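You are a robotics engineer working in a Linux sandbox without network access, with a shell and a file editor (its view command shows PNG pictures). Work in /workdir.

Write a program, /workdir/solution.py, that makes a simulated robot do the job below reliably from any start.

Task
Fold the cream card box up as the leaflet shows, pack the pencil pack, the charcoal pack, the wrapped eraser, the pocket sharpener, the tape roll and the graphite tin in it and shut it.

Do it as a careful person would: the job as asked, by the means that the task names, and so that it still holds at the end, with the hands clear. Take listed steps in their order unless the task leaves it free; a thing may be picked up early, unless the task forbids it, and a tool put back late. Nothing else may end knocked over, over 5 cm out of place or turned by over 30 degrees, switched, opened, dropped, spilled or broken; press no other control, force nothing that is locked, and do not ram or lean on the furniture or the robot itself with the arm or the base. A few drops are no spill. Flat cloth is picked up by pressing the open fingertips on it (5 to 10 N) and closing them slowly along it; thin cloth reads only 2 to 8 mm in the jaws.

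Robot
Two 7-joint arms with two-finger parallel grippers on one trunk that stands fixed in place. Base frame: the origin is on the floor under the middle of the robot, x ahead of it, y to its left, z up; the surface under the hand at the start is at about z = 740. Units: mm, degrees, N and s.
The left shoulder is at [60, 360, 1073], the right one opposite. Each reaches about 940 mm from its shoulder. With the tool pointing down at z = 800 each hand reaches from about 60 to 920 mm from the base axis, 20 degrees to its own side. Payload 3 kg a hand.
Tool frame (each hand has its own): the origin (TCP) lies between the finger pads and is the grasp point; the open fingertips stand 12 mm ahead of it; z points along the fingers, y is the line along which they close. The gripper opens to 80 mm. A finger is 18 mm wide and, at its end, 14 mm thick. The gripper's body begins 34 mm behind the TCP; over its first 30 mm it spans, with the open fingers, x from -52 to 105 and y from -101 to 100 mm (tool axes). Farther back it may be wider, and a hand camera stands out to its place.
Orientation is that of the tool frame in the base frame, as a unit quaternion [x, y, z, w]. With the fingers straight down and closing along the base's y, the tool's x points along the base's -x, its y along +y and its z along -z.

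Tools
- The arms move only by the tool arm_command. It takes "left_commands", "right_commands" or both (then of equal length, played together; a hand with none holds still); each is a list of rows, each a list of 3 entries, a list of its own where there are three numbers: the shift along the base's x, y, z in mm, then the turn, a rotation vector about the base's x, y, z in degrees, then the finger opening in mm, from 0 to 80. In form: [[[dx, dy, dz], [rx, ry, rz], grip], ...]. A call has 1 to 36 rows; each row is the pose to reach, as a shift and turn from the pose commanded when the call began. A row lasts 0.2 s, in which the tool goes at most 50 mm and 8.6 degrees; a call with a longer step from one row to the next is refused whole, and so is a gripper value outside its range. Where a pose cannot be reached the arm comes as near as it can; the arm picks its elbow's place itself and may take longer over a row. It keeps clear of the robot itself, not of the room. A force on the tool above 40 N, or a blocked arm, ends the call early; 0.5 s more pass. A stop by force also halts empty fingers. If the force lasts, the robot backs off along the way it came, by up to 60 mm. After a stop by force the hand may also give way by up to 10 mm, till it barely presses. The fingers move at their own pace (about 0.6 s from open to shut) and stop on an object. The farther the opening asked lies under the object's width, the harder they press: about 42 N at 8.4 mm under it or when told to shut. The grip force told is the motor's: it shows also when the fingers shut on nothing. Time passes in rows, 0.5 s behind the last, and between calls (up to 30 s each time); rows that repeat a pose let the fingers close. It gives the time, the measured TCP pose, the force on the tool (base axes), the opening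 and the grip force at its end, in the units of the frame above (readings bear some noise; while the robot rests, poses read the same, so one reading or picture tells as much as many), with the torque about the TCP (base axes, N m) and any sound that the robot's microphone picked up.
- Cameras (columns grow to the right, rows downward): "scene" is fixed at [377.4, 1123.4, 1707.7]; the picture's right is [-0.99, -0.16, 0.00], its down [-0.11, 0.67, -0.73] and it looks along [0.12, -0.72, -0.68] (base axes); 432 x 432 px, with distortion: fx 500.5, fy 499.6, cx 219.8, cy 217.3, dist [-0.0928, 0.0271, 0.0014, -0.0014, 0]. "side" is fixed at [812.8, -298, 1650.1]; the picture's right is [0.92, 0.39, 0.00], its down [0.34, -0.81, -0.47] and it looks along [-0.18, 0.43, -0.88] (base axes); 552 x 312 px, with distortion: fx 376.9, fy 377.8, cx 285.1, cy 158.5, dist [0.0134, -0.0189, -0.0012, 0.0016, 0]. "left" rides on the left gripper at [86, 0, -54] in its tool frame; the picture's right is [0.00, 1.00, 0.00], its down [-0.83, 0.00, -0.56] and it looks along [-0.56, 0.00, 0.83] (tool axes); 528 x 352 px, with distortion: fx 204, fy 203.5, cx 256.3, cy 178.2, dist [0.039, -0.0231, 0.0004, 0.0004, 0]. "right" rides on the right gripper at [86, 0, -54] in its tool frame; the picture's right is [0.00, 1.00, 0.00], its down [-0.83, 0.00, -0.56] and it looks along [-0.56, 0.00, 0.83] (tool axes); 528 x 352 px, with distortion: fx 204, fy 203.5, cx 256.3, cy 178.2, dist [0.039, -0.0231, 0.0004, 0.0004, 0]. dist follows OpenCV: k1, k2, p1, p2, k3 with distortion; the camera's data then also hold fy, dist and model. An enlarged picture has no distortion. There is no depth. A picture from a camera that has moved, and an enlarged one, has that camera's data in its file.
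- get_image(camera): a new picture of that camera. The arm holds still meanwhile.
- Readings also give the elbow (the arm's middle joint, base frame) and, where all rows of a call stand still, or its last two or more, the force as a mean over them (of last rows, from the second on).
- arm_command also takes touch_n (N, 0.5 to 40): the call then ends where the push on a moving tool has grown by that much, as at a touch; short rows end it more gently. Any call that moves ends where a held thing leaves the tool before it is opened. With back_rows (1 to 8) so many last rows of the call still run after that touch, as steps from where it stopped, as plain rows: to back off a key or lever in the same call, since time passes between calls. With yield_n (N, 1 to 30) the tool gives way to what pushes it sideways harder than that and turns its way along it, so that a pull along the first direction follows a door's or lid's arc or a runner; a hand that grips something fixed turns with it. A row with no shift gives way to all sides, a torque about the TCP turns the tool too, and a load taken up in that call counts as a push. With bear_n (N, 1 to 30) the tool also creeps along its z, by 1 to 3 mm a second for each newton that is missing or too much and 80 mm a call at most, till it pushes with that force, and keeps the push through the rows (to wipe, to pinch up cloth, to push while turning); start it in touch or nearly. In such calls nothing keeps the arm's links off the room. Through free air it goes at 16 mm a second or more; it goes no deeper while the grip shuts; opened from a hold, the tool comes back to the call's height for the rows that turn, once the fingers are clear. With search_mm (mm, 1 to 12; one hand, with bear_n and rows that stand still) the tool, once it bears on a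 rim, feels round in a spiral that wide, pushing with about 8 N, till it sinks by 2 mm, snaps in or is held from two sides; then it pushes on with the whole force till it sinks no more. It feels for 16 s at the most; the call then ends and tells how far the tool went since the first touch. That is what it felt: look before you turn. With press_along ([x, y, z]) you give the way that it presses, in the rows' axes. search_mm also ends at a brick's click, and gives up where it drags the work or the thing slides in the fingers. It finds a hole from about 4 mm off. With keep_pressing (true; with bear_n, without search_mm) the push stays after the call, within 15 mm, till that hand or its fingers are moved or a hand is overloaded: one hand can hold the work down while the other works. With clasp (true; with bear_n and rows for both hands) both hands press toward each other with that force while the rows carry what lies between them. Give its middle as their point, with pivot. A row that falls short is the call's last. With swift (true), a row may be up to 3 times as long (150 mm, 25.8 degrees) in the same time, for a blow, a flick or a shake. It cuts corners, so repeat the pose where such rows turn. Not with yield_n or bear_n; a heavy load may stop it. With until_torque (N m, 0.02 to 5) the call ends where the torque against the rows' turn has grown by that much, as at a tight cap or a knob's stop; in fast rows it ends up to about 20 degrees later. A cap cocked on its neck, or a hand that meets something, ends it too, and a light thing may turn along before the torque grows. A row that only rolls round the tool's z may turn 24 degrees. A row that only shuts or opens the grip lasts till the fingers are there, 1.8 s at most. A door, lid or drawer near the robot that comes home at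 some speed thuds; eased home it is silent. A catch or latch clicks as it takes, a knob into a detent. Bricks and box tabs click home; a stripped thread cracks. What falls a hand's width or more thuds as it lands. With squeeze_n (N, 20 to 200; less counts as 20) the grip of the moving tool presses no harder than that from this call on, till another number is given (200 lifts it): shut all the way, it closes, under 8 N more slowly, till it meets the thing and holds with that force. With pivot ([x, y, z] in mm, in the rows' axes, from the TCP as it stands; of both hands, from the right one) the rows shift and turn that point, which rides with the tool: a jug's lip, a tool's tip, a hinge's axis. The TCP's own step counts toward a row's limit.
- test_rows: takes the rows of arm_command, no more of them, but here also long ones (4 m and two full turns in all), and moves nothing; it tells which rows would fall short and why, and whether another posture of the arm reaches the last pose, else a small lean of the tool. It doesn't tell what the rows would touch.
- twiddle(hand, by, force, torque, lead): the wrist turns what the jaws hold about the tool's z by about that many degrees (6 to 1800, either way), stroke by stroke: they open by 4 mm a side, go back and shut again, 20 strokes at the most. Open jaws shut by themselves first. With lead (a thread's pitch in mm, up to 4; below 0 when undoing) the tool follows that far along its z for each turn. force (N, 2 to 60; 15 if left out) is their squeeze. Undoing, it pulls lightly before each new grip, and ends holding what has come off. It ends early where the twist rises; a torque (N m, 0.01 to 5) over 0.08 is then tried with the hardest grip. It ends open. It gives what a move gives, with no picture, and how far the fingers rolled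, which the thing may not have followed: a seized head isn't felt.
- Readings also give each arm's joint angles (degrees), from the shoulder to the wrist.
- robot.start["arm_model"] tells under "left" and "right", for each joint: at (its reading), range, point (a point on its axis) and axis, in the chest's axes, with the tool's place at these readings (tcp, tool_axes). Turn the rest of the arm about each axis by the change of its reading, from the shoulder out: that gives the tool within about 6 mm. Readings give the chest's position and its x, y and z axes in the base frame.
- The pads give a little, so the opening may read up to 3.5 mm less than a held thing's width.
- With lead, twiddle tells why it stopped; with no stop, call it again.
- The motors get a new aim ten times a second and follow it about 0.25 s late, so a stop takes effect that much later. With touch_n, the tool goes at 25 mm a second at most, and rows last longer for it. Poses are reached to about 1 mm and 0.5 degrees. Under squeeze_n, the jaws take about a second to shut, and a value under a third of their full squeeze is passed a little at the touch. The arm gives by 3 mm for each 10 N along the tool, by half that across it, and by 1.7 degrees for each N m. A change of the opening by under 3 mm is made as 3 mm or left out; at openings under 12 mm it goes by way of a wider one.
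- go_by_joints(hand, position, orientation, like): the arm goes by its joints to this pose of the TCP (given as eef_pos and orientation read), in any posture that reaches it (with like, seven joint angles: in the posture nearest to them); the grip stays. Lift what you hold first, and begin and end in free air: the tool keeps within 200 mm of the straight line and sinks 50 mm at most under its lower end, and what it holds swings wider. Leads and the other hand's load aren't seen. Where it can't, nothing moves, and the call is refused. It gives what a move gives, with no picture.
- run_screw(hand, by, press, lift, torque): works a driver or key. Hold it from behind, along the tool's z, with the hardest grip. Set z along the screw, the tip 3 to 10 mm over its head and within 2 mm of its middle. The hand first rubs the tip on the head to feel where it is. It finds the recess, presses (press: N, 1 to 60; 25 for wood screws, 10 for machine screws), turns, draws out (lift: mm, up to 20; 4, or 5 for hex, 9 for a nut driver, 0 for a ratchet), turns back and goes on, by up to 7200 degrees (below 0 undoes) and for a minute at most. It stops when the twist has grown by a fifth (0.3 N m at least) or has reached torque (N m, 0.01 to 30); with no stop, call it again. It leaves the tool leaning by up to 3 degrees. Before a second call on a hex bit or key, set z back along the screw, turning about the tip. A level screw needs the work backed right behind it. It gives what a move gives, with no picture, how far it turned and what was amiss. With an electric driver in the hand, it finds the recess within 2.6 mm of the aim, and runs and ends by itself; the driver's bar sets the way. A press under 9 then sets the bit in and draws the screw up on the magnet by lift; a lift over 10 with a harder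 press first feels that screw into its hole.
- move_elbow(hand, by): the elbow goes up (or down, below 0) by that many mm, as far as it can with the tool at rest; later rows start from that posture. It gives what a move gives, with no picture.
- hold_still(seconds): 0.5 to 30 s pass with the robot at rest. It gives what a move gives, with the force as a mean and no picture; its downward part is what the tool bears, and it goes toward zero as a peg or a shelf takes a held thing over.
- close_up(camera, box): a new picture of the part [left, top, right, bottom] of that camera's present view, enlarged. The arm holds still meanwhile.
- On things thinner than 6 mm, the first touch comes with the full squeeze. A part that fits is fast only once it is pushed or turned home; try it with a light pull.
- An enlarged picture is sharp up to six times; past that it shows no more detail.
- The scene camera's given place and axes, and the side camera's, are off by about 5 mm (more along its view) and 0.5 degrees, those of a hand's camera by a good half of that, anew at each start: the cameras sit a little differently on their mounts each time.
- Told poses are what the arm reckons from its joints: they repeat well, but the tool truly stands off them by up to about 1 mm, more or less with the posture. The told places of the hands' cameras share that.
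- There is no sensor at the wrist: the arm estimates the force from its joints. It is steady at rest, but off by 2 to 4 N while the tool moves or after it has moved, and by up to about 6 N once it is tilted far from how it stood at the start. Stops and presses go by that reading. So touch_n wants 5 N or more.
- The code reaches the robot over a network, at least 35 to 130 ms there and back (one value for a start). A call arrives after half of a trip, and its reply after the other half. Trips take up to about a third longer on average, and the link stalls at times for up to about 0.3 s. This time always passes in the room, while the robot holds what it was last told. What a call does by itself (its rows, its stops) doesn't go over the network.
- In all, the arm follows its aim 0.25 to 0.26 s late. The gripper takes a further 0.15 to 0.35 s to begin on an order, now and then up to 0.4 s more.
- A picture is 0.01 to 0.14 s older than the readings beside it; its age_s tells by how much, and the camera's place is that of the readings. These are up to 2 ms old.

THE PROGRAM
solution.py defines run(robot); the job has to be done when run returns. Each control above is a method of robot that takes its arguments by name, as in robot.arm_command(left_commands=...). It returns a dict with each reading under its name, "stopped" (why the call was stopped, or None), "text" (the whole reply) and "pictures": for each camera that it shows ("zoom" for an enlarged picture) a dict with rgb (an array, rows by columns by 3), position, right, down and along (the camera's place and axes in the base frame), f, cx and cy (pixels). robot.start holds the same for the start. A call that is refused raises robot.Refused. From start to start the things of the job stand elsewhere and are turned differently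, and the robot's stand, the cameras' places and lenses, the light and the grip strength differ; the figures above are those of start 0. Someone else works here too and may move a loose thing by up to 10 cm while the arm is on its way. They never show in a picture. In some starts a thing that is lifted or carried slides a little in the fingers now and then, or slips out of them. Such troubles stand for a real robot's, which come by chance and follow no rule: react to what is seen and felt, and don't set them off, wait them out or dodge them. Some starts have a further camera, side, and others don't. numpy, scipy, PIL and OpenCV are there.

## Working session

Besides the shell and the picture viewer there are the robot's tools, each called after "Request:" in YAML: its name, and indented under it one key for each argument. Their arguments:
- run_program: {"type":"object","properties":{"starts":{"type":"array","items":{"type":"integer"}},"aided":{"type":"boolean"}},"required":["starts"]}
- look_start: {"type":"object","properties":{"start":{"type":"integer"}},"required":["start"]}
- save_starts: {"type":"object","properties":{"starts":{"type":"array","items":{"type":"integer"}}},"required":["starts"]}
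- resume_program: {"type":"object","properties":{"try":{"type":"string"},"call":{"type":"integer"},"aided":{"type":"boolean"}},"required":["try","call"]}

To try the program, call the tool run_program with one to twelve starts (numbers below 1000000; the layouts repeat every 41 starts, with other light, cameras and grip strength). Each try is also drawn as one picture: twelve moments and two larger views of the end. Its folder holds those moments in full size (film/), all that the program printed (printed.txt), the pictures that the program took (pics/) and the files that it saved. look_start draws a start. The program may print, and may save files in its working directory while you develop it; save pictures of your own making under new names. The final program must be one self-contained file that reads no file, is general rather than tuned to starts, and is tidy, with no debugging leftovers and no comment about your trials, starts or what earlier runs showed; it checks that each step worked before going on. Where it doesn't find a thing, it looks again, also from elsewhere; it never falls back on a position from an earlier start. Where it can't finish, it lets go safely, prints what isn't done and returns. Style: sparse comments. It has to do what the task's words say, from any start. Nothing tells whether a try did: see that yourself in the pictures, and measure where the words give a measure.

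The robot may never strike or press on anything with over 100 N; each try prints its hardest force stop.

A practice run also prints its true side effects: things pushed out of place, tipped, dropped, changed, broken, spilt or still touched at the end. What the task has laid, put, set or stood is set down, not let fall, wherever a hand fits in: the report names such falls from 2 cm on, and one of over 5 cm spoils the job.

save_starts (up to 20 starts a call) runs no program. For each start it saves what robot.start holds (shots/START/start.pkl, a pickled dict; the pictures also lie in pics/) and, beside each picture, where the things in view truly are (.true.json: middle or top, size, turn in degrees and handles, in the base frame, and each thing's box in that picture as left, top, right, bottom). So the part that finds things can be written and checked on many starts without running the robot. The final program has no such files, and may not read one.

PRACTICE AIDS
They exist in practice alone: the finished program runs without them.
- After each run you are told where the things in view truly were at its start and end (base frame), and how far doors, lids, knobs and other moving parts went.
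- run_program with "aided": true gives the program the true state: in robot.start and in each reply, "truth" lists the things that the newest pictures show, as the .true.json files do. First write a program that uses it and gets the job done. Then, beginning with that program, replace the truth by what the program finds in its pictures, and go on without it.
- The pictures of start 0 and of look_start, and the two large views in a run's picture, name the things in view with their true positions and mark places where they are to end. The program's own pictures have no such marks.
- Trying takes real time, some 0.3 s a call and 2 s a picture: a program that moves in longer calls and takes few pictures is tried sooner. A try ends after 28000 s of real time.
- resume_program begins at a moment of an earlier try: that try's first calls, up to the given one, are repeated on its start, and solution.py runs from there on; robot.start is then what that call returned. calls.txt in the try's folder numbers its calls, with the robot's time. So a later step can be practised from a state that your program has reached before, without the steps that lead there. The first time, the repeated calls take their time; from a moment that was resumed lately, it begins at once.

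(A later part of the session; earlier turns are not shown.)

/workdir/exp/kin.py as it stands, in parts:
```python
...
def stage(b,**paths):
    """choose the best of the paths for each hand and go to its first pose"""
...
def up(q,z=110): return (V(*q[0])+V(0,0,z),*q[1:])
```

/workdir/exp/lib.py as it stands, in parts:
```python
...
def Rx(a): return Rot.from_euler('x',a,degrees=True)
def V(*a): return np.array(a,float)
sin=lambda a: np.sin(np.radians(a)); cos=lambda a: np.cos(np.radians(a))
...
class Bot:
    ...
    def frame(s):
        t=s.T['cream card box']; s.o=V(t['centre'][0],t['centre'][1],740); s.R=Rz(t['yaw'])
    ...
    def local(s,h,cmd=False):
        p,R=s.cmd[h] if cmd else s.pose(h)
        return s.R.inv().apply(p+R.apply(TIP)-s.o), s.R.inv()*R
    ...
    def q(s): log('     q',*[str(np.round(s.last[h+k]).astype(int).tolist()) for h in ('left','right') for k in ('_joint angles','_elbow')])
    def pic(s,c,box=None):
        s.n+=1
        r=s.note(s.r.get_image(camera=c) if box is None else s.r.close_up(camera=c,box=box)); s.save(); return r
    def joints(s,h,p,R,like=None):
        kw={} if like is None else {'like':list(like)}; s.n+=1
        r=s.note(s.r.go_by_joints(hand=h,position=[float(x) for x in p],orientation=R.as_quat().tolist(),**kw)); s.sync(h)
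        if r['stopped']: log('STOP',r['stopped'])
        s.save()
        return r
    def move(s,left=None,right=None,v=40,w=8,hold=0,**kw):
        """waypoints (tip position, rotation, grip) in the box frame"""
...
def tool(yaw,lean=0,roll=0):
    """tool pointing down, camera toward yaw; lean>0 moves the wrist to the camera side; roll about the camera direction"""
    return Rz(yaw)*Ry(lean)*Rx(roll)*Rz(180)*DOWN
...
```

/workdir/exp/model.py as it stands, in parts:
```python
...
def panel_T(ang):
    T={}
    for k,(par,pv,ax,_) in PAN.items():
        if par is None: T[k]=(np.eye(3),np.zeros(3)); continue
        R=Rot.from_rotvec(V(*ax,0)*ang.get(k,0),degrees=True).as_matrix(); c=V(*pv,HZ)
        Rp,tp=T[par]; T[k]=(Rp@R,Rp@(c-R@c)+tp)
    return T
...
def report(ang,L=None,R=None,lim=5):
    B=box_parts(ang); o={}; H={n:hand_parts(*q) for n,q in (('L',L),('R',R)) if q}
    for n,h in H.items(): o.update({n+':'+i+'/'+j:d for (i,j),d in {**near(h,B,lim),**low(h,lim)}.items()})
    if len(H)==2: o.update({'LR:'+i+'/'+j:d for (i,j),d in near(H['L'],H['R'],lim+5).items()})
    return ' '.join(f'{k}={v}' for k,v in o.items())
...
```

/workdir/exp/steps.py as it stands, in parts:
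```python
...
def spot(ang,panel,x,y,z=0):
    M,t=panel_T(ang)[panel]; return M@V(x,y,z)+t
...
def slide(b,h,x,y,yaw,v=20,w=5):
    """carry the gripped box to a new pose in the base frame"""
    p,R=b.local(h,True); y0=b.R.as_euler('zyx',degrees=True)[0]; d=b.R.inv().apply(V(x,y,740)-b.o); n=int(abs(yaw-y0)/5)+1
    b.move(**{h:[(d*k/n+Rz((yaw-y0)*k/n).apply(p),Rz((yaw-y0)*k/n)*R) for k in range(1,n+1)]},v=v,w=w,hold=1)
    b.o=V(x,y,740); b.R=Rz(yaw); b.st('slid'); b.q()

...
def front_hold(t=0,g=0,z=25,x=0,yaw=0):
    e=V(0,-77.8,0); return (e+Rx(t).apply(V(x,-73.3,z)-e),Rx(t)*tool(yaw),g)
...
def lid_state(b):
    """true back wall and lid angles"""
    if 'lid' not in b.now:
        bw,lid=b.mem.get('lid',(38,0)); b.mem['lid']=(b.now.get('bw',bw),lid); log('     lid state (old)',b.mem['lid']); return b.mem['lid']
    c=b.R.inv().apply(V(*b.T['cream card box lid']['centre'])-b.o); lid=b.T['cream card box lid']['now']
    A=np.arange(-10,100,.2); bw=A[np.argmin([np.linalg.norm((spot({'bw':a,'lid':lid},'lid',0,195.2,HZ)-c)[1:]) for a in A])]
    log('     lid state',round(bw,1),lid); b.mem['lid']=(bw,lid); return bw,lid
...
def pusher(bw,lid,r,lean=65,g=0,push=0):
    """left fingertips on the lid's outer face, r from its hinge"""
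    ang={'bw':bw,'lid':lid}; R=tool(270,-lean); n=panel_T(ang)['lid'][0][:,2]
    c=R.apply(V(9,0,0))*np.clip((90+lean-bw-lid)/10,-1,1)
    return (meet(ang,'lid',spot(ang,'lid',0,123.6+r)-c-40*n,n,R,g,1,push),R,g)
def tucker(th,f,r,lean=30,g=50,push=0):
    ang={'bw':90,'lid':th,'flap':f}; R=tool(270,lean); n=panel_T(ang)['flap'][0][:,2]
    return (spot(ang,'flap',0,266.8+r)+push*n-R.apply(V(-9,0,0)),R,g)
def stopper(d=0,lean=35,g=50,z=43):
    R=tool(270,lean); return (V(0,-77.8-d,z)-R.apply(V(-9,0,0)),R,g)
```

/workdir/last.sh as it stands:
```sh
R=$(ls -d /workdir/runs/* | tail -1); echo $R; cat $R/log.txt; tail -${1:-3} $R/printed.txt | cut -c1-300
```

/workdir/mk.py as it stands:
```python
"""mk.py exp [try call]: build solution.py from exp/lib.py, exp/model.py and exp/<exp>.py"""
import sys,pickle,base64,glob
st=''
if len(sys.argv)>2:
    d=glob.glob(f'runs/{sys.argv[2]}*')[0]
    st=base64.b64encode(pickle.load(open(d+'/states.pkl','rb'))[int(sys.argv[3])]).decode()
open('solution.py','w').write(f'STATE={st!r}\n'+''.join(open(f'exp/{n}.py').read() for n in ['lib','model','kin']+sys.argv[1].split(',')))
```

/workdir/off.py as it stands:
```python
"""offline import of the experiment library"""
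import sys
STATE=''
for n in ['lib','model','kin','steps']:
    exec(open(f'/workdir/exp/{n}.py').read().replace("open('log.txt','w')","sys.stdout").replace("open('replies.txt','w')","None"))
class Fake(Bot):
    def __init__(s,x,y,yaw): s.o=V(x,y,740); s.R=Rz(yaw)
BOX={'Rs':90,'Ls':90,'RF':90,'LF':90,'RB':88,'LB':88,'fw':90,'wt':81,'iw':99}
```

```bash
cd /workdir
cat >> exp/steps.py <<'E'
def to_B(b,x=520,y=200,yaw=-15):
    b.move(left=up(b.local('left',True),150),right=up(b.local('right',True),150))
    b.joints('left',V(450,520,1000),tool(180))
    k=stage(b,right=[[front_hold(0,30,150),front_hold(0,30)]]); b.pic('right'); b.frame()
    b.move(right=front_hold(0,30),v=20); b.move(right=(None,None,0),hold=4,squeeze_n=200); b.st('pinch')
    slide(b,'right',x,y,yaw)
    b.move(right=(None,None,30),hold=3); b.move(right=up(b.local('right',True),100),v=30); b.pic('right'); b.frame()
def close(b):
    bw=37
    P=[pusher(*a) for a in ((bw,0,132),(46,2,131),(55,3,130),(65,5,128),(75,6,125),(80,6,90),(86,6,60),(90,10,45),(90,20,45),(90,30,45),(90,40,45),(90,47,45))]
    p0=(P[0][0]+V(0,30,-10),*P[0][1:])
    stage(b,left=[[up(p0,100),p0]+P[::3]],right=[[up(stopper(15),80),stopper(),tucker(68,104,25)]]); b.q(); b.pic('scene')
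    b.move(left=p0,right=stopper(15),v=20); b.move(left=P[0],right=stopper(0.5),v=8,hold=1); b.st('touch')
    for i,j in ((1,5),(5,8),(8,10),(10,12)):
        b.move(left=P[i:j],v=10,hold=1); b.st(f'p{j}')
        if j==5: b.pic('right')
    b.pic('right')
    b.move(right=[stopper(40),(tucker(68,56,30)[0]+V(0,-30,10),*tucker(68,56,30)[1:])],v=15); b.st('away')
    b.move(left=[pusher(90,a,45,push=2) for a in (54,61,68)],v=3,hold=2); b.pic('right'); b.st('68')
    b.move(right=tucker(68,56,30),v=8,hold=1); b.st('t56')
    for f,r,k in ((70,29,2),(85,28,4),(104,25,7)):
        b.move(right=tucker(68,f,r,push=k),v=3,hold=2); b.st(f't{f}')
    for th,f,r in ((73,104,23),(78,100,19)):
        b.move(left=pusher(90,th,45,push=4),right=tucker(th,f,r,push=7),v=3,hold=2); b.st(f'd{th}')
    b.move(right=(b.local('right',True)[0]+V(0,-25,10),),v=5,hold=1); b.st('off')
    top=lambda z:(V(0,-50,z),tool(270,15),50)
    b.move(right=[up(b.local('right',True),35),top(100),top(80)],v=12); b.move(right=top(46),v=3,hold=8); b.st('press')
    b.move(right=top(150),left=up(b.local('left',True),100),v=15); b.pic('right'); b.st('free')
    b.r.hold_still(seconds=20); b.n+=1; b.pic('right'); b.pic('scene'); b.st('later')
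E
cat > exp/e7.py <<'E'
def run(robot):
    b=Bot(robot)
    to_B(b); close(b)
E
python3 mk.py steps,e7 054 295
```

```text
(no output)
```

Request:
resume_program:
  try: "054_start2"
  call: 295
  aided: true

```text
start 2: the program ran to its end; ended at 665 s after 40 calls; force stops 0; side effects: set box lid is still touched; picture: runs/055_start2/film.png
truly, at the start (base frame, mm): cream card box middle [540.0, 159.0, 741.0], turned -94.0 degrees; pencil pack middle [459.0, -186.0, 753.0], turned 105.0 degrees; cream card box inside top [542.0, 159.0, 743.0], turned -94.0 degrees; charcoal pack middle [521.0, -179.0, 753.0], turned 105.0 degrees; wrapped eraser middle [590.0, -200.0, 753.0], turned 105.0 degrees; pocket sharpener middle [565.0, -108.0, 755.0], turned 105.0 degrees; tape roll middle [652.0, -184.0, 754.0], turned 105.0 degrees; graphite tin middle [627.0, -91.0, 754.0], turned 105.0 degrees; cream card box back wall middle [640.0, 152.0, 741.0], turned to -0.0 degrees (shut 90.0, open 0.0); goods tray middle [551.0, -161.0, 746.0], turned 105.0 degrees; cream card box lid middle [735.0, 147.0, 741.0], turned to 0.0 degrees (shut 90.0, open 0.0); cream card box left back ear middle [647.0, 277.0, 741.0], turned to 0.0 degrees (shut 90.0, open 0.0); cream card box right back ear middle [632.0, 28.0, 741.0], turned to 0.0 degrees (shut 90.0, open 0.0); cream card box left side middle [548.0, 284.0, 741.0], turned to 0.0 degrees (shut 90.0, open 0.0); cream card box right side middle [532.0, 34.0, 741.0], turned to 0.0 degrees (shut 90.0, open 0.0); cream card box left lid wing middle [745.0, 261.0, 741.0], turned to 0.0 degrees (shut 90.0, open 0.0)
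truly, at the end (base frame, mm): cream card box middle [500.0, 119.0, 741.0], turned -15.0 degrees; pencil pack middle [511.0, 161.0, 751.0], turned 165.0 degrees; cream card box inside top [500.0, 121.0, 743.0], turned -15.0 degrees; charcoal pack middle [512.0, 161.0, 768.0], turned 165.0 degrees; wrapped eraser middle [454.0, 86.0, 751.0], turned 167.0 degrees; pocket sharpener middle [527.0, 69.0, 753.0], turned 164.0 degrees; tape roll middle [465.0, 127.0, 752.0], turned 167.0 degrees; graphite tin middle [537.0, 110.0, 752.0], turned 164.0 degrees; cream card box lid flap middle [523.0, 208.0, 939.0], turned to 55.6 degrees (shut 90.0, open 0.0); cream card box lid middle [525.0, 217.0, 856.0], turned to 18.4 degrees (shut 90.0, open 0.0); cream card box right lid wing middle [611.0, 177.0, 861.0], turned to 103.4 degrees (shut 90.0, open 0.0); cream card box left lid wing middle [430.0, 224.0, 861.0], turned to 99.5 degrees (shut 90.0, open 0.0); cream card box back wall middle [522.0, 202.0, 763.0], turned to 66.9 degrees (shut 90.0, open 0.0); cream card box wall top middle [481.0, 48.0, 789.0], turned to 79.3 degrees (shut 90.0, open 0.0); cream card box left back ear middle [446.0, 210.0, 765.0], turned to 88.1 degrees (shut 90.0, open 0.0); cream card box right back ear middle [591.0, 172.0, 765.0], turned to 88.1 degrees (shut 90.0, open 0.0)
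truly, parts that move: cream card box back wall turns from 90 (shut) to 0 (open) degrees: -0 at the start, -0 to 90.6 on the way, 66.9 at the end; cream card box lid turns from 90 (shut) to 0 (open) degrees: 0 at the start, -2.5 to 37.3 on the way, 18.4 at the end; cream card box left back ear turns from 90 (shut) to 0 (open) degrees: 0 at the start, 0 to 90.8 on the way, 88.1 at the end; cream card box right back ear turns from 90 (shut) to 0 (open) degrees: 0 at the start, 0 to 90.7 on the way, 88.1 at the end; cream card box left side turns from 90 (shut) to 0 (open) degrees: 0 at the start, 0 to 90.1 on the way, 90 at the end; cream card box right side turns from 90 (shut) to 0 (open) degrees: 0 at the start, 0 to 90 on the way, 90 at the end; cream card box left lid wing turns from 90 (shut) to 0 (open) degrees: 0 at the start, 0 to 172 on the way, 99.5 at the end; cream card box right lid wing turns from 90 (shut) to 0 (open) degrees: 11.3 at the start, 11.3 to 172 on the way, 103.4 at the end
```

```bash
cd /workdir && sh last.sh | cut -c1-260
```

```text
/workdir/runs/055_start2
     stage room 99 39 gap 112 None 0 [-26. -16.   3. 148.   1.  48. -23.] [ 42.  34.  15.  98. -11.  50. -29.]
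302 pinch      L[-331.   -78.4  247.3][1.  0.3 1.3] R[  0.2 -73.9  24.6][ 0.9  0.7 -0. ] box[0. 0. 1.]0/0 wt=79.5 iw=100.9 fw=89.6 Ls=90.0 Rs=90.0 LB=86.0 RB=86.0 bw=37.2
303 slid       L[-150.2  291.4  247.3][ 0.3 -0.6  1.1] R[  0.1 -73.1  25. ][ 0.1 -0.2 -1.7] box[1.  0.3 2. ]-0/0 wt=79.5 iw=101.0 fw=89.6 Rs=90.0 Ls=90.0 LB=86.0 RB=86.0 bw=37.0
     q [-26, -16, 3, 148, 1, 48, -23] [55, 352, 1399] [24, 48, 26, 99, -30, 40, -99] [305, -213, 1230]
     stage room 52 12 gap 175 0 0 [-39.  35.  15.  99.  37.  95.  38.] [  50.   26.    0.  119.   82.   14. -103.]
     q [-38, 35, 14, 99, 38, 95, 38] [266, 497, 1286] [48, 26, 2, 119, 82, 14, -103] [202, -199, 1319]
312 touch      L[ -0.2 223.6 100.5][ 2.7 -0.1  0.4] R[ -0.5 -85.8  38. ][ 0.9 -1.5 -0.2] box[-0.3  1.   1. ]-0/0 wt=79.2 fw=89.5 flap=55.7 iw=99.7 lid=-0.5 Rw=103.4 Lw=99.5 Rs=90.0
313 p5         L[ -0.1 113.4 162.6][2.8 0.5 0.4] R[ -0.5 -85.9  38.1][ 1.  -1.7 -0.1] box[-0.3  1.   1. ]-0/0 wt=79.2 fw=89.5 iw=99.7 flap=55.7 lid=4.4 Rw=103.4 Lw=99.5 Rs=90.0
315 p8         L[ 0.3 74.1 86.2][3.1 2.3 1.3] R[ -0.2 -86.3  38.2][ 0.9 -3.9  0.1] box[0. 0. 1.]-0/0 wt=79.2 fw=89.5 iw=99.7 lid=9.0 bw=90.5 RB=90.0 LB=90.0 Rw=103.4
316 p10        L[ 0.1 61.5 81.8][2.1 3.5 2. ] R[ -0.1 -86.8  38.2][ 0.8 -5.2  0.3] box[ 0.3 -1.   1. ]-0/0 wt=79.3 fw=90.5 iw=99.7 lid=24.1 bw=90.6 RB=90.1 LB=90.1 Rw=103.4
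317 p12        L[ 0.3 55.2 78.6][2.4 5.4 4.1] R[ -0.1 -87.4  38.1][ 0.9 -6.7  0.7] box[ 0.5 -1.9  1. ]-0/0 wt=79.3 fw=90.5 iw=99.7 lid=37.3 bw=90.6 RB=90.7 LB=90.8 Rw=103.4
319 away       L[-0.1 53.1 78.4][3.4 0.8 3.5] R[  -1.  -120.2   92.9][-0.3 -0.1 -1.3] box[ -0.1 -11.4   1. ]-0/0 lid=25.5 bw=90.5 wt=79.3 fw=89.5 iw=99.7 RB=90.0 LB=90.0 Rw=103.4
321 68         L[ 0.2 34.9 71.4][2.9 0.1 0.3] R[  -0.9 -119.9   92.8][-0.1 -0.1 -1.3] box[  0.7 -72.3   1. ]-0/0 lid=18.0 wt=79.3 bw=65.0 iw=99.7 fw=89.5 RB=88.0 LB=88.0 Rw=103.4
322 t56        L[ 0.2 35.  71.4][2.9 0.3 0.3] R[ -0.4 -89.7  82. ][-0.3 -1.  -0.6] box[  0.7 -72.3   1. ]-0/0 lid=18.0 bw=64.8 wt=79.3 iw=99.7 fw=89.5 RB=88.0 LB=88.0 Rw=103.4
323 t70        L[ 0.2 35.  71.4][2.9 0.2 0.1] R[ -0.7 -82.4  75.8][ 0.5 -1.2  0.6] box[  0.7 -72.3   1. ]-0/0 lid=18.0 bw=64.5 wt=79.3 iw=99.7 fw=89.5 RB=88.0 LB=88.0 Rw=103.4
324 t85        L[ 0.2 35.  71.4][2.9 0.2 0.1] R[ -0.8 -74.4  71.8][ 0.1 -1.4  0.2] box[ -0.2 -72.5   1. ]-0/0 lid=18.0 bw=64.4 wt=79.3 iw=99.7 fw=89.5 RB=88.0 LB=88.0 Rw=103.4
325 t104       L[ 0.2 35.  71.4][2.9 0.2 0.2] R[ -0.7 -62.1  72.6][-0.2 -1.7 -1.8] box[  0.  -73.5   1. ]-0/0 lid=17.9 bw=64.2 wt=79.3 iw=99.7 RB=88.0 fw=89.5 LB=88.0 Rw=103.4
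326 d73        L[-0.3 30.  67.8][2.4 0.3 1.9] R[ -0.6 -63.8  62.8][-0.1 -0.5  0.8] box[  0.1 -77.6   1. ]-0/0 lid=17.9 bw=64.3 wt=79.3 iw=99.7 fw=89.5 RB=88.0 LB=88.0 Rw=103.4
327 d78        L[-0.4 28.  63.8][ 3.3 -0.   0.9] R[ -0.9 -66.3  55.5][ 0.3 -0.4  1.4] box[  0.4 -78.6   1. ]-0/0 lid=17.8 bw=64.2 wt=79.3 iw=99.7 fw=89.5 LB=88.0 RB=88.0 Ls=90.0
328 off        L[-0.4 28.  63.8][3.3 0.1 1. ] R[ -0.9 -91.3  64.5][ 1.   0.9 -1.1] box[  0.6 -79.6   1. ]-0/0 lid=17.7 bw=63.7 wt=79.3 iw=99.7 fw=89.5 LB=87.9 RB=87.9 Rw=103.4
330 press      L[ 0.2 27.6 63.8][ 2.  -0.2  1.2] R[ -0.6 -50.   46.9][ 1.9 -0.6  0.8] box[ -0.1 -80.8   1. ]-0/0 lid=17.6 bw=63.0 LB=87.9 RB=87.9 wt=79.3 iw=99.7 Rw=103.4 fw=89.5
332 free       L[ -0.   27.6 163.8][ 2.5 -0.4 -0.4] R[ -1.3 -49.8 150.2][ 1.8  1.  -0.3] box[  0.7 -83.7   1. ]-0/0 flap=55.6 lid=18.4 Rw=103.4 Lw=99.5 bw=67.0 wt=79.3 LB=88.1 RB=88.1
335 later      L[ -0.   27.6 163.8][ 2.5 -0.4 -0.4] R[ -1.3 -49.8 150.2][ 1.8  1.  -0.3] box[  0.7 -83.7   1. ]-0/0 flap=55.6 lid=18.4 Rw=103.4 Lw=99.5 bw=66.9 wt=79.3 LB=88.1 RB=88.1
```

```bash
cd /workdir && grep -n "" runs/055_start2/calls.txt | sed -n '304,311p' && python3 - <<'E'
s=open('exp/steps.py').read()
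s=s.replace("np.clip((90+lean-bw-lid)/10,-1,1)","np.clip((180-lean-bw-lid)/10,-1,1)")
a=s.index("def tucker"); e=s.index("def to_B")
s=s[:a]+'''def tucker(th,f,r,lean=32,g=50,push=0):
    ang={'bw':90,'lid':th,'flap':f}; R=tool(90,-lean); n=panel_T(ang)['flap'][0][:,2]
    return (spot(ang,'flap',0,266.8+r)+push*n-R.apply(V(9,0,0)),R,g)
def stopper(d=0,lean=62,g=50,z=46):
    R=tool(90,-lean); return (V(0,-77.8-d,z)-R.apply(V(9,0,0)),R,g)
def settle(b,n=2,tol=.7,lim=12,**P):
    """correct for the arm's give"""
    for i in range(n):
        e={h:q[0]-b.local(h)[0] for h,q in P.items()}
        if max(np.linalg.norm(x) for x in e.values())<tol: break
        b.move(**{h:(b.local(h,True)[0]+e[h],) for h in P},v=3,hold=2)
'''+s[e:]
a=s.index("def close(b)")
s=s[:a]+'''def close(b,r=52):
    bw=37
    P=[pusher(*a) for a in ((bw,0,132),(46,2,131),(55,3,130),(65,5,128),(75,6,125),(80,6,90),(86,6,65),(90,10,r),(90,20,r),(90,30,r),(90,40,r),(90,50,r),(90,60,r),(90,68,r))]
    p0=(P[0][0]+V(0,30,-10),*P[0][1:])
    stage(b,left=[[up(p0,100),p0]+P[::3]],right=[[up(stopper(15),80),stopper(),tucker(68,104,25)]]); b.q(); b.pic('scene')
    b.move(left=p0,right=stopper(15),v=20); b.move(left=P[0],right=stopper(0.5),v=8,hold=1); b.st('touch'); b.pic('right')
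    for i,j in ((1,5),(5,8),(8,10),(10,12),(12,14)):
        b.move(left=P[i:j],v=10 if j<11 else 4,hold=1); b.st(f'p{j}')
    settle(b,left=P[-1]); b.pic('right'); b.st('68')
    t0=tucker(68,56,30)
    b.move(right=[stopper(30),(t0[0]+V(0,-22,-5),*t0[1:]),(t0[0]+V(0,-8,8),)],v=12); b.st('away'); b.pic('right')
    b.move(right=t0,v=5,hold=1); b.st('t56')
    for f,rr,k in ((70,29,2),(85,28,4),(104,25,7)):
        b.move(right=tucker(68,f,rr,push=k),v=3,hold=2); b.st(f't{f}')
    b.pic('right')
    for th,f,rr in ((73,104,23),(78,100,19)):
        b.move(left=pusher(90,th,r,push=5),right=tucker(th,f,rr,push=7),v=3,hold=2); b.st(f'd{th}')
    b.move(right=(b.local('right',True)[0]+V(0,-25,10),),v=5,hold=1); b.st('off'); b.pic('right')
    top=lambda z:(V(0,-50,z),tool(90,-25),50)
    b.move(right=[up(b.local('right',True),35),top(100),top(84)],v=12); b.move(right=top(50),v=3,hold=8); b.st('press')
    b.move(right=top(150),left=up(b.local('left',True),100),v=15); b.pic('right'); b.st('free')
    b.r.hold_still(seconds=20); b.n+=1; b.pic('right'); b.pic('scene'); b.st('later')
'''
open('exp/steps.py','w').write(s)
E
cat > t_.py <<'E'
from off import *
A={**BOX,'flap':56,'Rw':95,'Lw':95}
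for bw,lid,r in ((90,40,52),(90,50,52),(90,60,52),(90,68,52)):
    print(bw,lid,r,pusher(bw,lid,r)[0],report({**A,'bw':bw,'lid':lid},L=pusher(bw,lid,r),R=stopper(),lim=15))
for th,f,r in ((68,56,30),(68,104,25),(78,100,19)):
    print(th,f,r,report({**A,'bw':90,'lid':th,'flap':f},L=pusher(90,th,52),R=tucker(th,f,r),lim=15))
print(report({**A,'bw':90,'lid':90,'flap':90},L=pusher(90,78,52),R=(V(0,-50,53),tool(90,-25),50),lim=15))
E
python3 t_.py
```

```text
304:304 596.3 s arm_command
305:305 597.7 s arm_command
306:306 597.8 s get_image
307:307 600.2 s go_by_joints
308:308 603.5 s go_by_joints
309:309 605.6 s arm_command
310:310 605.6 s get_image
311:311 607.2 s arm_command
90 40 52 [-0.  40.3 97.2] L:f+/lid=0.0 L:f-/lid=0.0 R:f+/fw=-0.0 R:f+/wt=1.7 R:f+/iw=6.3 R:f+/RF=5.4 R:f-/fw=-0.0 R:f-/wt=1.7 R:f-/iw=6.3 R:f-/LF=5.4
90 50 52 [-0.  33.7 91. ] L:f+/lid=-0.0 L:f-/lid=-0.0 R:f+/fw=-0.0 R:f+/wt=1.7 R:f+/iw=6.3 R:f+/RF=5.4 R:f-/fw=-0.0 R:f-/wt=1.7 R:f-/iw=6.3 R:f-/LF=5.4
90 60 52 [-0.  28.3 83.7] L:f+/lid=-0.0 L:f-/lid=-0.0 R:f+/fw=-0.0 R:f+/wt=1.7 R:f+/iw=6.3 R:f+/RF=5.4 R:f-/fw=-0.0 R:f-/wt=1.7 R:f-/iw=6.3 R:f-/LF=5.4
90 68 52 [-0.  25.  77.2] L:f+/lid=0.0 L:f-/lid=0.0 R:f+/fw=-0.0 R:f+/wt=1.7 R:f+/iw=6.3 R:f+/RF=5.4 R:f-/fw=-0.0 R:f-/wt=1.7 R:f-/iw=6.3 R:f-/LF=5.4
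68 56 30 L:f+/lid=0.0 L:f-/lid=0.0 R:f+/flap=0.0 R:f-/flap=0.0
68 104 25 L:f+/lid=0.0 L:f-/lid=0.0 R:f+/lid=11.7 R:f+/flap=-0.0 R:f-/lid=11.7 R:f-/flap=-0.0
78 100 19 L:dummy/bw=11.6 L:dummy/lid=11.2 L:f+/lid=0.0 L:f-/lid=0.0 R:f+/fw=2.5 R:f+/wt=2.0 R:f+/iw=3.9 R:f+/lid=7.3 R:f+/flap=-0.0 R:f+/RF=11.7 R:f-/fw=2.5 R:f-/wt=2.0 R:f-/iw=3.9 R:f-/lid=7.3 R:f-/flap=-0.0 R:f-/LF=11.7
L:dummy/bw=11.6 L:dummy/lid=12.4 L:f+/lid=10.8 L:f-/lid=10.8 R:f+/fw=11.7 R:f+/wt=7.8 R:f+/iw=7.2 R:f+/lid=-0.5 R:f+/flap=5.1 R:f+/RF=13.4 R:f-/fw=11.7 R:f-/wt=7.8 R:f-/iw=7.2 R:f-/lid=-0.5 R:f-/flap=5.1 R:f-/LF=13.4
```

```bash
cd /workdir && cat > exp/e7.py <<'E'
def run(robot):
    b=Bot(robot); b.frame()
    close(b)
E
python3 mk.py steps,e7 055 306
```

```text
(no output)
```

Request:
resume_program:
  try: "055_start2"
  call: 306
  aided: true

```text
start 2: the program ran to its end; ended at 668 s after 32 calls; force stops 0; side effects: set box lid is still touched; picture: runs/056_start2/film.png
truly, at the start (base frame, mm): cream card box middle [540.0, 159.0, 741.0], turned -94.0 degrees; pencil pack middle [459.0, -186.0, 753.0], turned 105.0 degrees; cream card box inside top [542.0, 159.0, 743.0], turned -94.0 degrees; charcoal pack middle [521.0, -179.0, 753.0], turned 105.0 degrees; wrapped eraser middle [590.0, -200.0, 753.0], turned 105.0 degrees; pocket sharpener middle [565.0, -108.0, 755.0], turned 105.0 degrees; tape roll middle [652.0, -184.0, 754.0], turned 105.0 degrees; graphite tin middle [627.0, -91.0, 754.0], turned 105.0 degrees; cream card box back wall middle [640.0, 152.0, 741.0], turned to -0.0 degrees (shut 90.0, open 0.0); goods tray middle [551.0, -161.0, 746.0], turned 105.0 degrees; cream card box lid middle [735.0, 147.0, 741.0], turned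 to 0.0 degrees (shut 90.0, open 0.0); cream card box left back ear middle [647.0, 277.0, 741.0], turned to 0.0 degrees (shut 90.0, open 0.0); cream card box right back ear middle [632.0, 28.0, 741.0], turned to 0.0 degrees (shut 90.0, open 0.0); cream card box left side middle [548.0, 284.0, 741.0], turned to 0.0 degrees (shut 90.0, open 0.0); cream card box right side middle [532.0, 34.0, 741.0], turned to 0.0 degrees (shut 90.0, open 0.0); cream card box left lid wing middle [745.0, 261.0, 741.0], turned to 0.0 degrees (shut 90.0, open 0.0)
truly, at the end (base frame, mm): cream card box middle [525.0, 213.0, 741.0], turned -15.0 degrees; pencil pack middle [536.0, 253.0, 751.0], turned 165.0 degrees; cream card box inside top [525.0, 215.0, 743.0], turned -15.0 degrees; charcoal pack middle [537.0, 253.0, 768.0], turned 165.0 degrees; wrapped eraser middle [479.0, 179.0, 751.0], turned 166.0 degrees; pocket sharpener middle [550.0, 162.0, 753.0], turned 163.0 degrees; tape roll middle [489.0, 220.0, 752.0], turned 166.0 degrees; graphite tin middle [561.0, 201.0, 752.0], turned 164.0 degrees; cream card box lid flap middle [522.0, 202.0, 901.0], turned to 45.3 degrees (shut 90.0, open 0.0); cream card box lid middle [538.0, 262.0, 842.0], turned to 58.9 degrees (shut 90.0, open 0.0); cream card box wall top middle [505.0, 142.0, 789.0], turned to 79.4 degrees (shut 90.0, open 0.0); cream card box left lid wing middle [443.0, 271.0, 834.0], turned to 99.3 degrees (shut 90.0, open 0.0); cream card box right lid wing middle [624.0, 222.0, 834.0], turned to 103.2 degrees (shut 90.0, open 0.0); cream card box inner wall middle [506.0, 146.0, 767.0], turned to 99.6 degrees (shut 90.0, open 0.0); cream card box front wall middle [505.0, 139.0, 765.0], turned to 89.5 degrees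 (shut 90.0, open 0.0); cream card box back wall middle [547.0, 296.0, 764.0], turned to 68.5 degrees (shut 90.0, open 0.0)
truly, parts that move: cream card box back wall turns from 90 (shut) to 0 (open) degrees: -0 at the start, -0 to 90.6 on the way, 68.5 at the end; cream card box lid turns from 90 (shut) to 0 (open) degrees: 0 at the start, -0.5 to 87.6 on the way, 58.9 at the end; cream card box left back ear turns from 90 (shut) to 0 (open) degrees: 0 at the start, 0 to 90.1 on the way, 90 at the end; cream card box right back ear turns from 90 (shut) to 0 (open) degrees: 0 at the start, 0 to 90.1 on the way, 89.5 at the end; cream card box left side turns from 90 (shut) to 0 (open) degrees: 0 at the start, 0 to 90 on the way, 90 at the end; cream card box right side turns from 90 (shut) to 0 (open) degrees: 0 at the start, 0 to 90 on the way, 90 at the end; cream card box left lid wing turns from 90 (shut) to 0 (open) degrees: 0 at the start, 0 to 99.7 on the way, 99.3 at the end; cream card box right lid wing turns from 90 (shut) to 0 (open) degrees: 103.6 at the start, 103.2 to 103.6 on the way, 103.2 at the end
```

```bash
cd /workdir && sh last.sh | cut -c1-260
```

```text
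/workdir/runs/056_start2
     stage room 50 9 gap 147 0 0 [-39.  35.  15.  99.  37.  95.  38.] [ 42.  27.   0. 122. 130.  38.  26.]
     q [-38, 35, 14, 99, 38, 95, 37] [266, 496, 1287] [39, 27, 3, 122, 130, 38, 26] [224, -220, 1318]
312 touch      L[ -0.9 224.2 100.2][2.  0.9 0.5] R[  0.1 -83.2  37.9][ 0.3 -2.3 -2.8] box[0. 0. 1.]-0/0 wt=79.2 fw=89.5 iw=99.7 flap=55.7 lid=-0.5 Rw=103.4 Lw=99.5 Rs=90.0
314 p5         L[ -1.  113.9 163. ][3.1 0.3 0. ] R[  0.  -83.1  37.9][ 0.3 -2.1 -2.6] box[0. 0. 1.]-0/0 wt=79.2 fw=89.5 iw=99.7 flap=55.7 lid=4.4 Lw=99.5 Rw=103.4 Rs=90.0
315 p8         L[-0.5 72.8 93.1][1.7 1.8 2.1] R[  0.2 -83.6  37.9][ 0.4 -3.8 -2.6] box[0. 0. 1.]-0/0 wt=79.3 fw=89.5 lid=9.0 iw=99.7 bw=90.5 Rw=103.4 Lw=99.5 LB=90.0
316 p10        L[-0.3 51.9 99.7][1.6 3.7 0.8] R[  0.4 -84.9  37.7][ 0.6 -5.6 -2.8] box[ 0.3 -1.   3. ]-0/1 wt=79.3 lid=25.3 fw=90.5 iw=99.7 bw=90.6 Rw=103.4 Lw=99.5 flap=55.7
317 p12        L[-0.6 34.9 92.6][2.8 2.8 2.3] R[  0.4 -84.7  37.9][ 0.2 -5.4 -2.6] box[ 0.5 -1.9  1. ]-0/0 wt=79.3 lid=45.9 fw=90.5 iw=99.6 bw=90.6 Rw=103.4 Lw=99.5 flap=55.7
318 p14        L[-0.5 25.5 78.5][2.4 2.1 2.7] R[  0.2 -84.3  38.3][ 0.4 -4.5 -2.6] box[ 0.5 -1.9  1. ]-0/0 wt=79.3 fw=90.5 lid=65.3 iw=99.6 flap=55.7 bw=90.5 LB=90.1 RB=90.1
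320 68         L[ 0.1 24.7 77.3][2.5 0.1 3.6] R[  0.1 -83.9  38.3][ 0.3 -3.9 -2.6] box[ 0.3 -1.   1. ]-0/0 wt=79.4 fw=90.3 lid=67.3 iw=99.6 flap=55.7 bw=90.5 LB=90.1 RB=90.1
321 away       L[ 0.2 24.8 77.2][ 3.3 -0.6  3.4] R[ -0.1 -98.4  89.3][ 1.5 -1.3 -1.1] box[ 0.3 -1.   1. ]-0/0 lid=67.4 flap=55.7 wt=79.4 bw=90.5 fw=89.5 iw=99.6 LB=90.0 RB=90.0
323 t56        L[ 0.2 24.8 77.1][ 2.8 -0.3  3.3] R[ -0.4 -89.9  81.8][-0.5 -2.9 -0.6] box[ 0.3 -1.   1. ]-0/0 flap=56.7 lid=67.5 wt=79.4 bw=90.5 iw=99.6 LB=89.9 RB=89.9 Rw=103.4
324 t70        L[ 0.1 25.  76.9][2.7 0.5 2.5] R[  0.1 -84.2  75.1][-0.6 -2.9  1.7] box[ 0.3 -1.   1. ]-0/0 flap=71.4 lid=68.7 wt=79.4 iw=99.6 bw=89.8 LB=89.6 RB=89.6 Rw=103.4
325 t85        L[ 0.2 25.3 76.9][2.7 1.5 2.9] R[ -0.2 -76.   71. ][-0.6 -6.   1.9] box[ 0.3 -1.   1. ]-0/0 flap=87.8 lid=70.3 wt=79.4 iw=99.6 bw=88.3 LB=89.5 RB=89.5 Rw=103.4
326 t104       L[ 0.4 24.8 76.9][ 2.2 -0.   2.2] R[  0.1 -62.3  71.9][-0.7 -4.5  0.6] box[ 0.5 13.6  1. ]-0/0 flap=65.1 lid=78.2 wt=79.4 iw=99.6 bw=85.7 Rw=103.3 Lw=99.4 LB=89.3
328 d73        L[-0.7 21.6 69.4][ 3.  -1.2  2.2] R[  0.1 -64.4  62.1][-0.8 -1.6  0.7] box[ 0.2 14.6  1. ]-0/0 flap=56.1 lid=81.5 wt=79.4 iw=99.6 bw=88.7 Lw=99.3 Rw=103.3 LB=89.5
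329 d78        L[-0.7 21.2 65.3][ 3.  -0.2  3. ] R[ -0.4 -66.7  53.6][ 0.6 -0.2  1. ] box[ 0.2 14.6  1. ]-0/0 flap=53.7 lid=83.2 wt=79.4 iw=99.6 bw=90.5 Lw=99.3 Rw=103.3 LB=90.0
330 off        L[-0.8 21.3 65.2][ 2.7 -0.3  2.2] R[ -0.3 -91.8  64.2][ 0.4  0.8 -2.3] box[ 0.5 13.6  1. ]-0/0 lid=83.3 flap=53.3 wt=79.4 iw=99.6 bw=90.5 Lw=99.3 Rw=103.3 LB=90.0
333 press      L[-1.  21.7 65. ][3.1 1.7 0.3] R[  0.5 -50.2  57.6][-1.6 -3.3 15.7] box[ 0.5 13.6  1. ]-0/0 wt=79.4 lid=87.6 flap=25.1 iw=99.6 fw=89.5 bw=89.4 Lw=99.3 Rw=103.3
335 free       L[ -1.   21.8 164.2][ 3.7 -1.3  0.3] R[  0.1 -51.  149. ][ 1.  -1.8 -1. ] box[ 0.5 13.6  1. ]-0/0 flap=45.3 lid=58.8 wt=79.4 Lw=99.3 Rw=103.3 iw=99.6 fw=89.5 bw=68.6
338 later      L[ -1.   21.8 164.2][ 3.7 -1.3  0.3] R[  0.1 -51.  149. ][ 1.  -1.8 -1. ] box[ 0.5 13.6  1. ]-0/0 flap=45.3 lid=58.9 wt=79.4 Lw=99.3 Rw=103.2 iw=99.6 fw=89.5 bw=68.5
```

```bash
cd /workdir
cat >> exp/steps.py <<'E'
def claw(th,yaw=0,d=(0,0),g=70,x=0):
    n=V(cos(th),sin(th)); lam=np.degrees(np.arccos((V(1.3,-6.9)@n-1.3)/g))-th
    return (V(x,77.8+d[0]-g/2*cos(lam),41.5+d[1]+g/2*sin(lam)),Rx(-lam)*tool(yaw),g)
def corner(y,z,lean=50,g=50):
    R=tool(90,-lean); return (V(0,y,z)-R.apply(V(9,0,0)),R,g)
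def close2(b):
    p=b.local('left',True)[0]
    b.move(left=[(p+V(0,30,12),),(p+V(0,80,40),)],v=12,hold=1); b.st('rel'); lid_state(b)
    y=180*stage(b,left=[[claw(50,y,(70,60)),claw(50,y),claw(90,y)] for y in (0,180)])['left']; b.q(); b.pic('left'); b.st('staged')
    b.move(left=[claw(50,y,(40,15)),claw(50,y,(15,0)),claw(50,y,(0,0))],v=8,hold=1); b.st('c50')
    b.move(left=[claw(a,y,(-1,0)) for a in (56,62,67)],v=4,w=3,hold=2); b.st('c67'); b.pic('right')
    b.move(right=[stopper(30),corner(-105,90),corner(-90,93)],v=12); b.st('away')
    for yy,z in ((-83,92),(-74,88),(-65,85),(-56,84)):
        b.move(right=corner(yy,z),v=3,hold=2); b.st(f't{yy}')
    b.pic('right')
    for th,z in ((73,75),(79,66)):
        b.move(left=claw(th,y,(-1,0)),right=corner(-57,z),v=3,w=2,hold=2); b.st(f'd{th}')
    b.move(right=corner(-90,70),v=5,hold=1); b.st('off'); b.pic('right')
    b.move(left=[claw(a,y,(-1,0)) for a in (85,91,95)],v=3,w=2,hold=2); b.st('c95')
    top=lambda z:(V(0,-55,z),tool(90,-50),50)
    b.move(right=[corner(-90,90),top(80)],v=12); b.move(right=top(52),v=3,hold=8); b.st('press')
    b.move(right=top(150),left=claw(90,y,(20,100)),v=15); b.pic('right'); b.st('free')
    b.r.hold_still(seconds=20); b.n+=1; b.pic('right'); b.pic('scene'); b.st('later')
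E
cat > t_.py <<'E'
from off import *
A={**BOX,'flap':56,'Rw':95,'Lw':95}
for y in (0,180):
  print(report({**A,'bw':70,'lid':45},L=claw(50,y,(40,15)),R=stopper(),lim=15))
  print(report({**A,'bw':90,'lid':50},L=claw(50,y),R=stopper(),lim=15))
  print(report({**A,'bw':90,'lid':65,'flap':106},L=claw(65,y),R=corner(-58,84),lim=15))
  print(report({**A,'bw':90,'lid':76,'flap':100},L=claw(76,y),R=corner(-64,66),lim=15))
  print(report({**A,'bw':90,'lid':90,'flap':90},L=claw(90,y),R=(V(0,-55,56),tool(90,-50),50),lim=15))
E
python3 t_.py
cat > exp/e7.py <<'E'
def run(robot):
    b=Bot(robot)
    close2(b)
E
python3 mk.py steps,e7 056 318
```

```text
L:f+/lid=-1.2 R:f+/fw=-0.0 R:f+/wt=1.7 R:f+/iw=6.3 R:f+/RF=5.4 R:f-/fw=-0.0 R:f-/wt=1.7 R:f-/iw=6.3 R:f-/LF=5.4
L:f+/lid=0.0 L:f-/bw=-0.0 L:f-/lid=5.4 R:f+/fw=-0.0 R:f+/wt=1.7 R:f+/iw=6.3 R:f+/RF=5.4 R:f-/fw=-0.0 R:f-/wt=1.7 R:f-/iw=6.3 R:f-/LF=5.4
L:f+/lid=-0.0 L:f-/bw=-0.0 L:f-/lid=4.3 R:f+/flap=-0.5 R:f-/flap=-0.5
L:f+/lid=0.0 L:f-/bw=-0.0 L:f-/lid=3.2 R:f+/fw=2.8 R:f+/wt=2.3 R:f+/iw=4.4 R:f+/lid=9.7 R:f+/flap=-0.9 R:f+/RF=10.0 R:f-/fw=2.8 R:f-/wt=2.3 R:f-/iw=4.4 R:f-/lid=9.7 R:f-/flap=-0.9 R:f-/LF=10.0
L:f+/lid=-0.0 L:f-/bw=0.0 L:f-/lid=1.9 R:f+/fw=7.0 R:f+/wt=3.7 R:f+/iw=3.9 R:f+/lid=-0.6 R:f+/flap=2.8 R:f+/RF=11.7 R:f-/fw=7.0 R:f-/wt=3.7 R:f-/iw=3.9 R:f-/lid=-0.6 R:f-/flap=2.8 R:f-/LF=11.7 LR:body/cam=-2.7 LR:body/strut=14.3 LR:cable/cam=-6.7 LR:cable/strut=9.8
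L:f-/lid=-1.2 R:f+/fw=-0.0 R:f+/wt=1.7 R:f+/iw=6.3 R:f+/RF=5.4 R:f-/fw=-0.0 R:f-/wt=1.7 R:f-/iw=6.3 R:f-/LF=5.4
L:f+/bw=-0.0 L:f+/lid=5.4 L:f-/lid=0.0 R:f+/fw=-0.0 R:f+/wt=1.7 R:f+/iw=6.3 R:f+/RF=5.4 R:f-/fw=-0.0 R:f-/wt=1.7 R:f-/iw=6.3 R:f-/LF=5.4
L:f+/bw=-0.0 L:f+/lid=4.3 L:f-/lid=-0.0 R:f+/flap=-0.5 R:f-/flap=-0.5
L:f+/bw=-0.0 L:f+/lid=3.2 L:f-/lid=0.0 R:f+/fw=2.8 R:f+/wt=2.3 R:f+/iw=4.4 R:f+/lid=9.7 R:f+/flap=-0.9 R:f+/RF=10.0 R:f-/fw=2.8 R:f-/wt=2.3 R:f-/iw=4.4 R:f-/lid=9.7 R:f-/flap=-0.9 R:f-/LF=10.0
L:f+/bw=0.0 L:f+/lid=1.9 L:f-/lid=-0.0 R:f+/fw=7.0 R:f+/wt=3.7 R:f+/iw=3.9 R:f+/lid=-0.6 R:f+/flap=2.8 R:f+/RF=11.7 R:f-/fw=7.0 R:f-/wt=3.7 R:f-/iw=3.9 R:f-/lid=-0.6 R:f-/flap=2.8 R:f-/LF=11.7 LR:body/cam=-2.7 LR:body/strut=14.3 LR:pilot/cam=8.1
```

```bash
cd /workdir && python3 - <<'E'
s=open('exp/steps.py').read()
s=s.replace("""b.st('c95')
""","""b.st('c95')
    b.move(left=[claw(90,y,(10,10)),claw(90,y,(90,100))],v=15,hold=3); b.st('left up')
""").replace("b.move(right=top(150),left=claw(90,y,(20,100)),v=15)","b.move(right=top(150),v=15)")
open('exp/steps.py','w').write(s)
E
python3 mk.py steps,e7 056 318
```

```text
(no output)
```

Request:
resume_program:
  try: "056_start2"
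  call: 318
  aided: true

```text
start 2: the program ran to its end; ended at 685 s after 26 calls; force stops 0; side effects: none; picture: runs/057_start2/film.png
truly, at the start (base frame, mm): cream card box middle [540.0, 159.0, 741.0], turned -94.0 degrees; pencil pack middle [459.0, -186.0, 753.0], turned 105.0 degrees; cream card box inside top [542.0, 159.0, 743.0], turned -94.0 degrees; charcoal pack middle [521.0, -179.0, 753.0], turned 105.0 degrees; wrapped eraser middle [590.0, -200.0, 753.0], turned 105.0 degrees; pocket sharpener middle [565.0, -108.0, 755.0], turned 105.0 degrees; tape roll middle [652.0, -184.0, 754.0], turned 105.0 degrees; graphite tin middle [627.0, -91.0, 754.0], turned 105.0 degrees; cream card box back wall middle [640.0, 152.0, 741.0], turned to -0.0 degrees (shut 90.0, open 0.0); goods tray middle [551.0, -161.0, 746.0], turned 105.0 degrees; cream card box lid middle [735.0, 147.0, 741.0], turned to 0.0 degrees (shut 90.0, open 0.0); cream card box left back ear middle [647.0, 277.0, 741.0], turned to 0.0 degrees (shut 90.0, open 0.0); cream card box right back ear middle [632.0, 28.0, 741.0], turned to 0.0 degrees (shut 90.0, open 0.0); cream card box left side middle [548.0, 284.0, 741.0], turned to 0.0 degrees (shut 90.0, open 0.0); cream card box right side middle [532.0, 34.0, 741.0], turned to 0.0 degrees (shut 90.0, open 0.0); cream card box left lid wing middle [745.0, 261.0, 741.0], turned to 0.0 degrees (shut 90.0, open 0.0)
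truly, at the end (base frame, mm): cream card box middle [520.0, 196.0, 741.0], turned -15.0 degrees; pencil pack middle [531.0, 237.0, 751.0], turned 165.0 degrees; cream card box inside top [520.0, 198.0, 743.0], turned -15.0 degrees; charcoal pack middle [532.0, 237.0, 768.0], turned 165.0 degrees; wrapped eraser middle [474.0, 163.0, 751.0], turned 166.0 degrees; pocket sharpener middle [546.0, 146.0, 753.0], turned 163.0 degrees; tape roll middle [485.0, 204.0, 752.0], turned 166.0 degrees; graphite tin middle [557.0, 186.0, 752.0], turned 164.0 degrees; cream card box wall top middle [500.0, 125.0, 789.0], turned to 79.4 degrees (shut 90.0, open 0.0); cream card box lid middle [521.0, 203.0, 785.0], turned to 95.1 degrees (shut 90.0, open 0.0); cream card box inner wall middle [501.0, 129.0, 767.0], turned to 99.6 degrees (shut 90.0, open 0.0); cream card box front wall middle [500.0, 122.0, 765.0], turned to 89.5 degrees (shut 90.0, open 0.0); cream card box lid flap middle [503.0, 133.0, 763.0], turned to 84.6 degrees (shut 90.0, open 0.0); cream card box back wall middle [540.0, 271.0, 765.0], turned to 87.5 degrees (shut 90.0, open 0.0); cream card box right back ear middle [611.0, 248.0, 765.0], turned to 89.4 degrees (shut 90.0, open 0.0); cream card box left back ear middle [466.0, 287.0, 765.0], turned to 89.4 degrees (shut 90.0, open 0.0)
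truly, parts that move: cream card box back wall turns from 90 (shut) to 0 (open) degrees: -0 at the start, -0 to 90.6 on the way, 87.5 at the end; cream card box lid turns from 90 (shut) to 0 (open) degrees: 0 at the start, -0.5 to 95.1 on the way, 95.1 at the end; cream card box left back ear turns from 90 (shut) to 0 (open) degrees: 0 at the start, 0 to 90.1 on the way, 89.4 at the end; cream card box right back ear turns from 90 (shut) to 0 (open) degrees: 0 at the start, 0 to 90.1 on the way, 89.4 at the end; cream card box left side turns from 90 (shut) to 0 (open) degrees: 0 at the start, 0 to 90 on the way, 90 at the end; cream card box right side turns from 90 (shut) to 0 (open) degrees: 0 at the start, 0 to 90 on the way, 90 at the end; cream card box left lid wing turns from 90 (shut) to 0 (open) degrees: 0 at the start, 0 to 99.5 on the way, 99.2 at the end; cream card box wall top turns from 90 (shut) to 0 (open) degrees: 79.2 at the start, 79.2 to 79.4 on the way, 79.4 at the end
```

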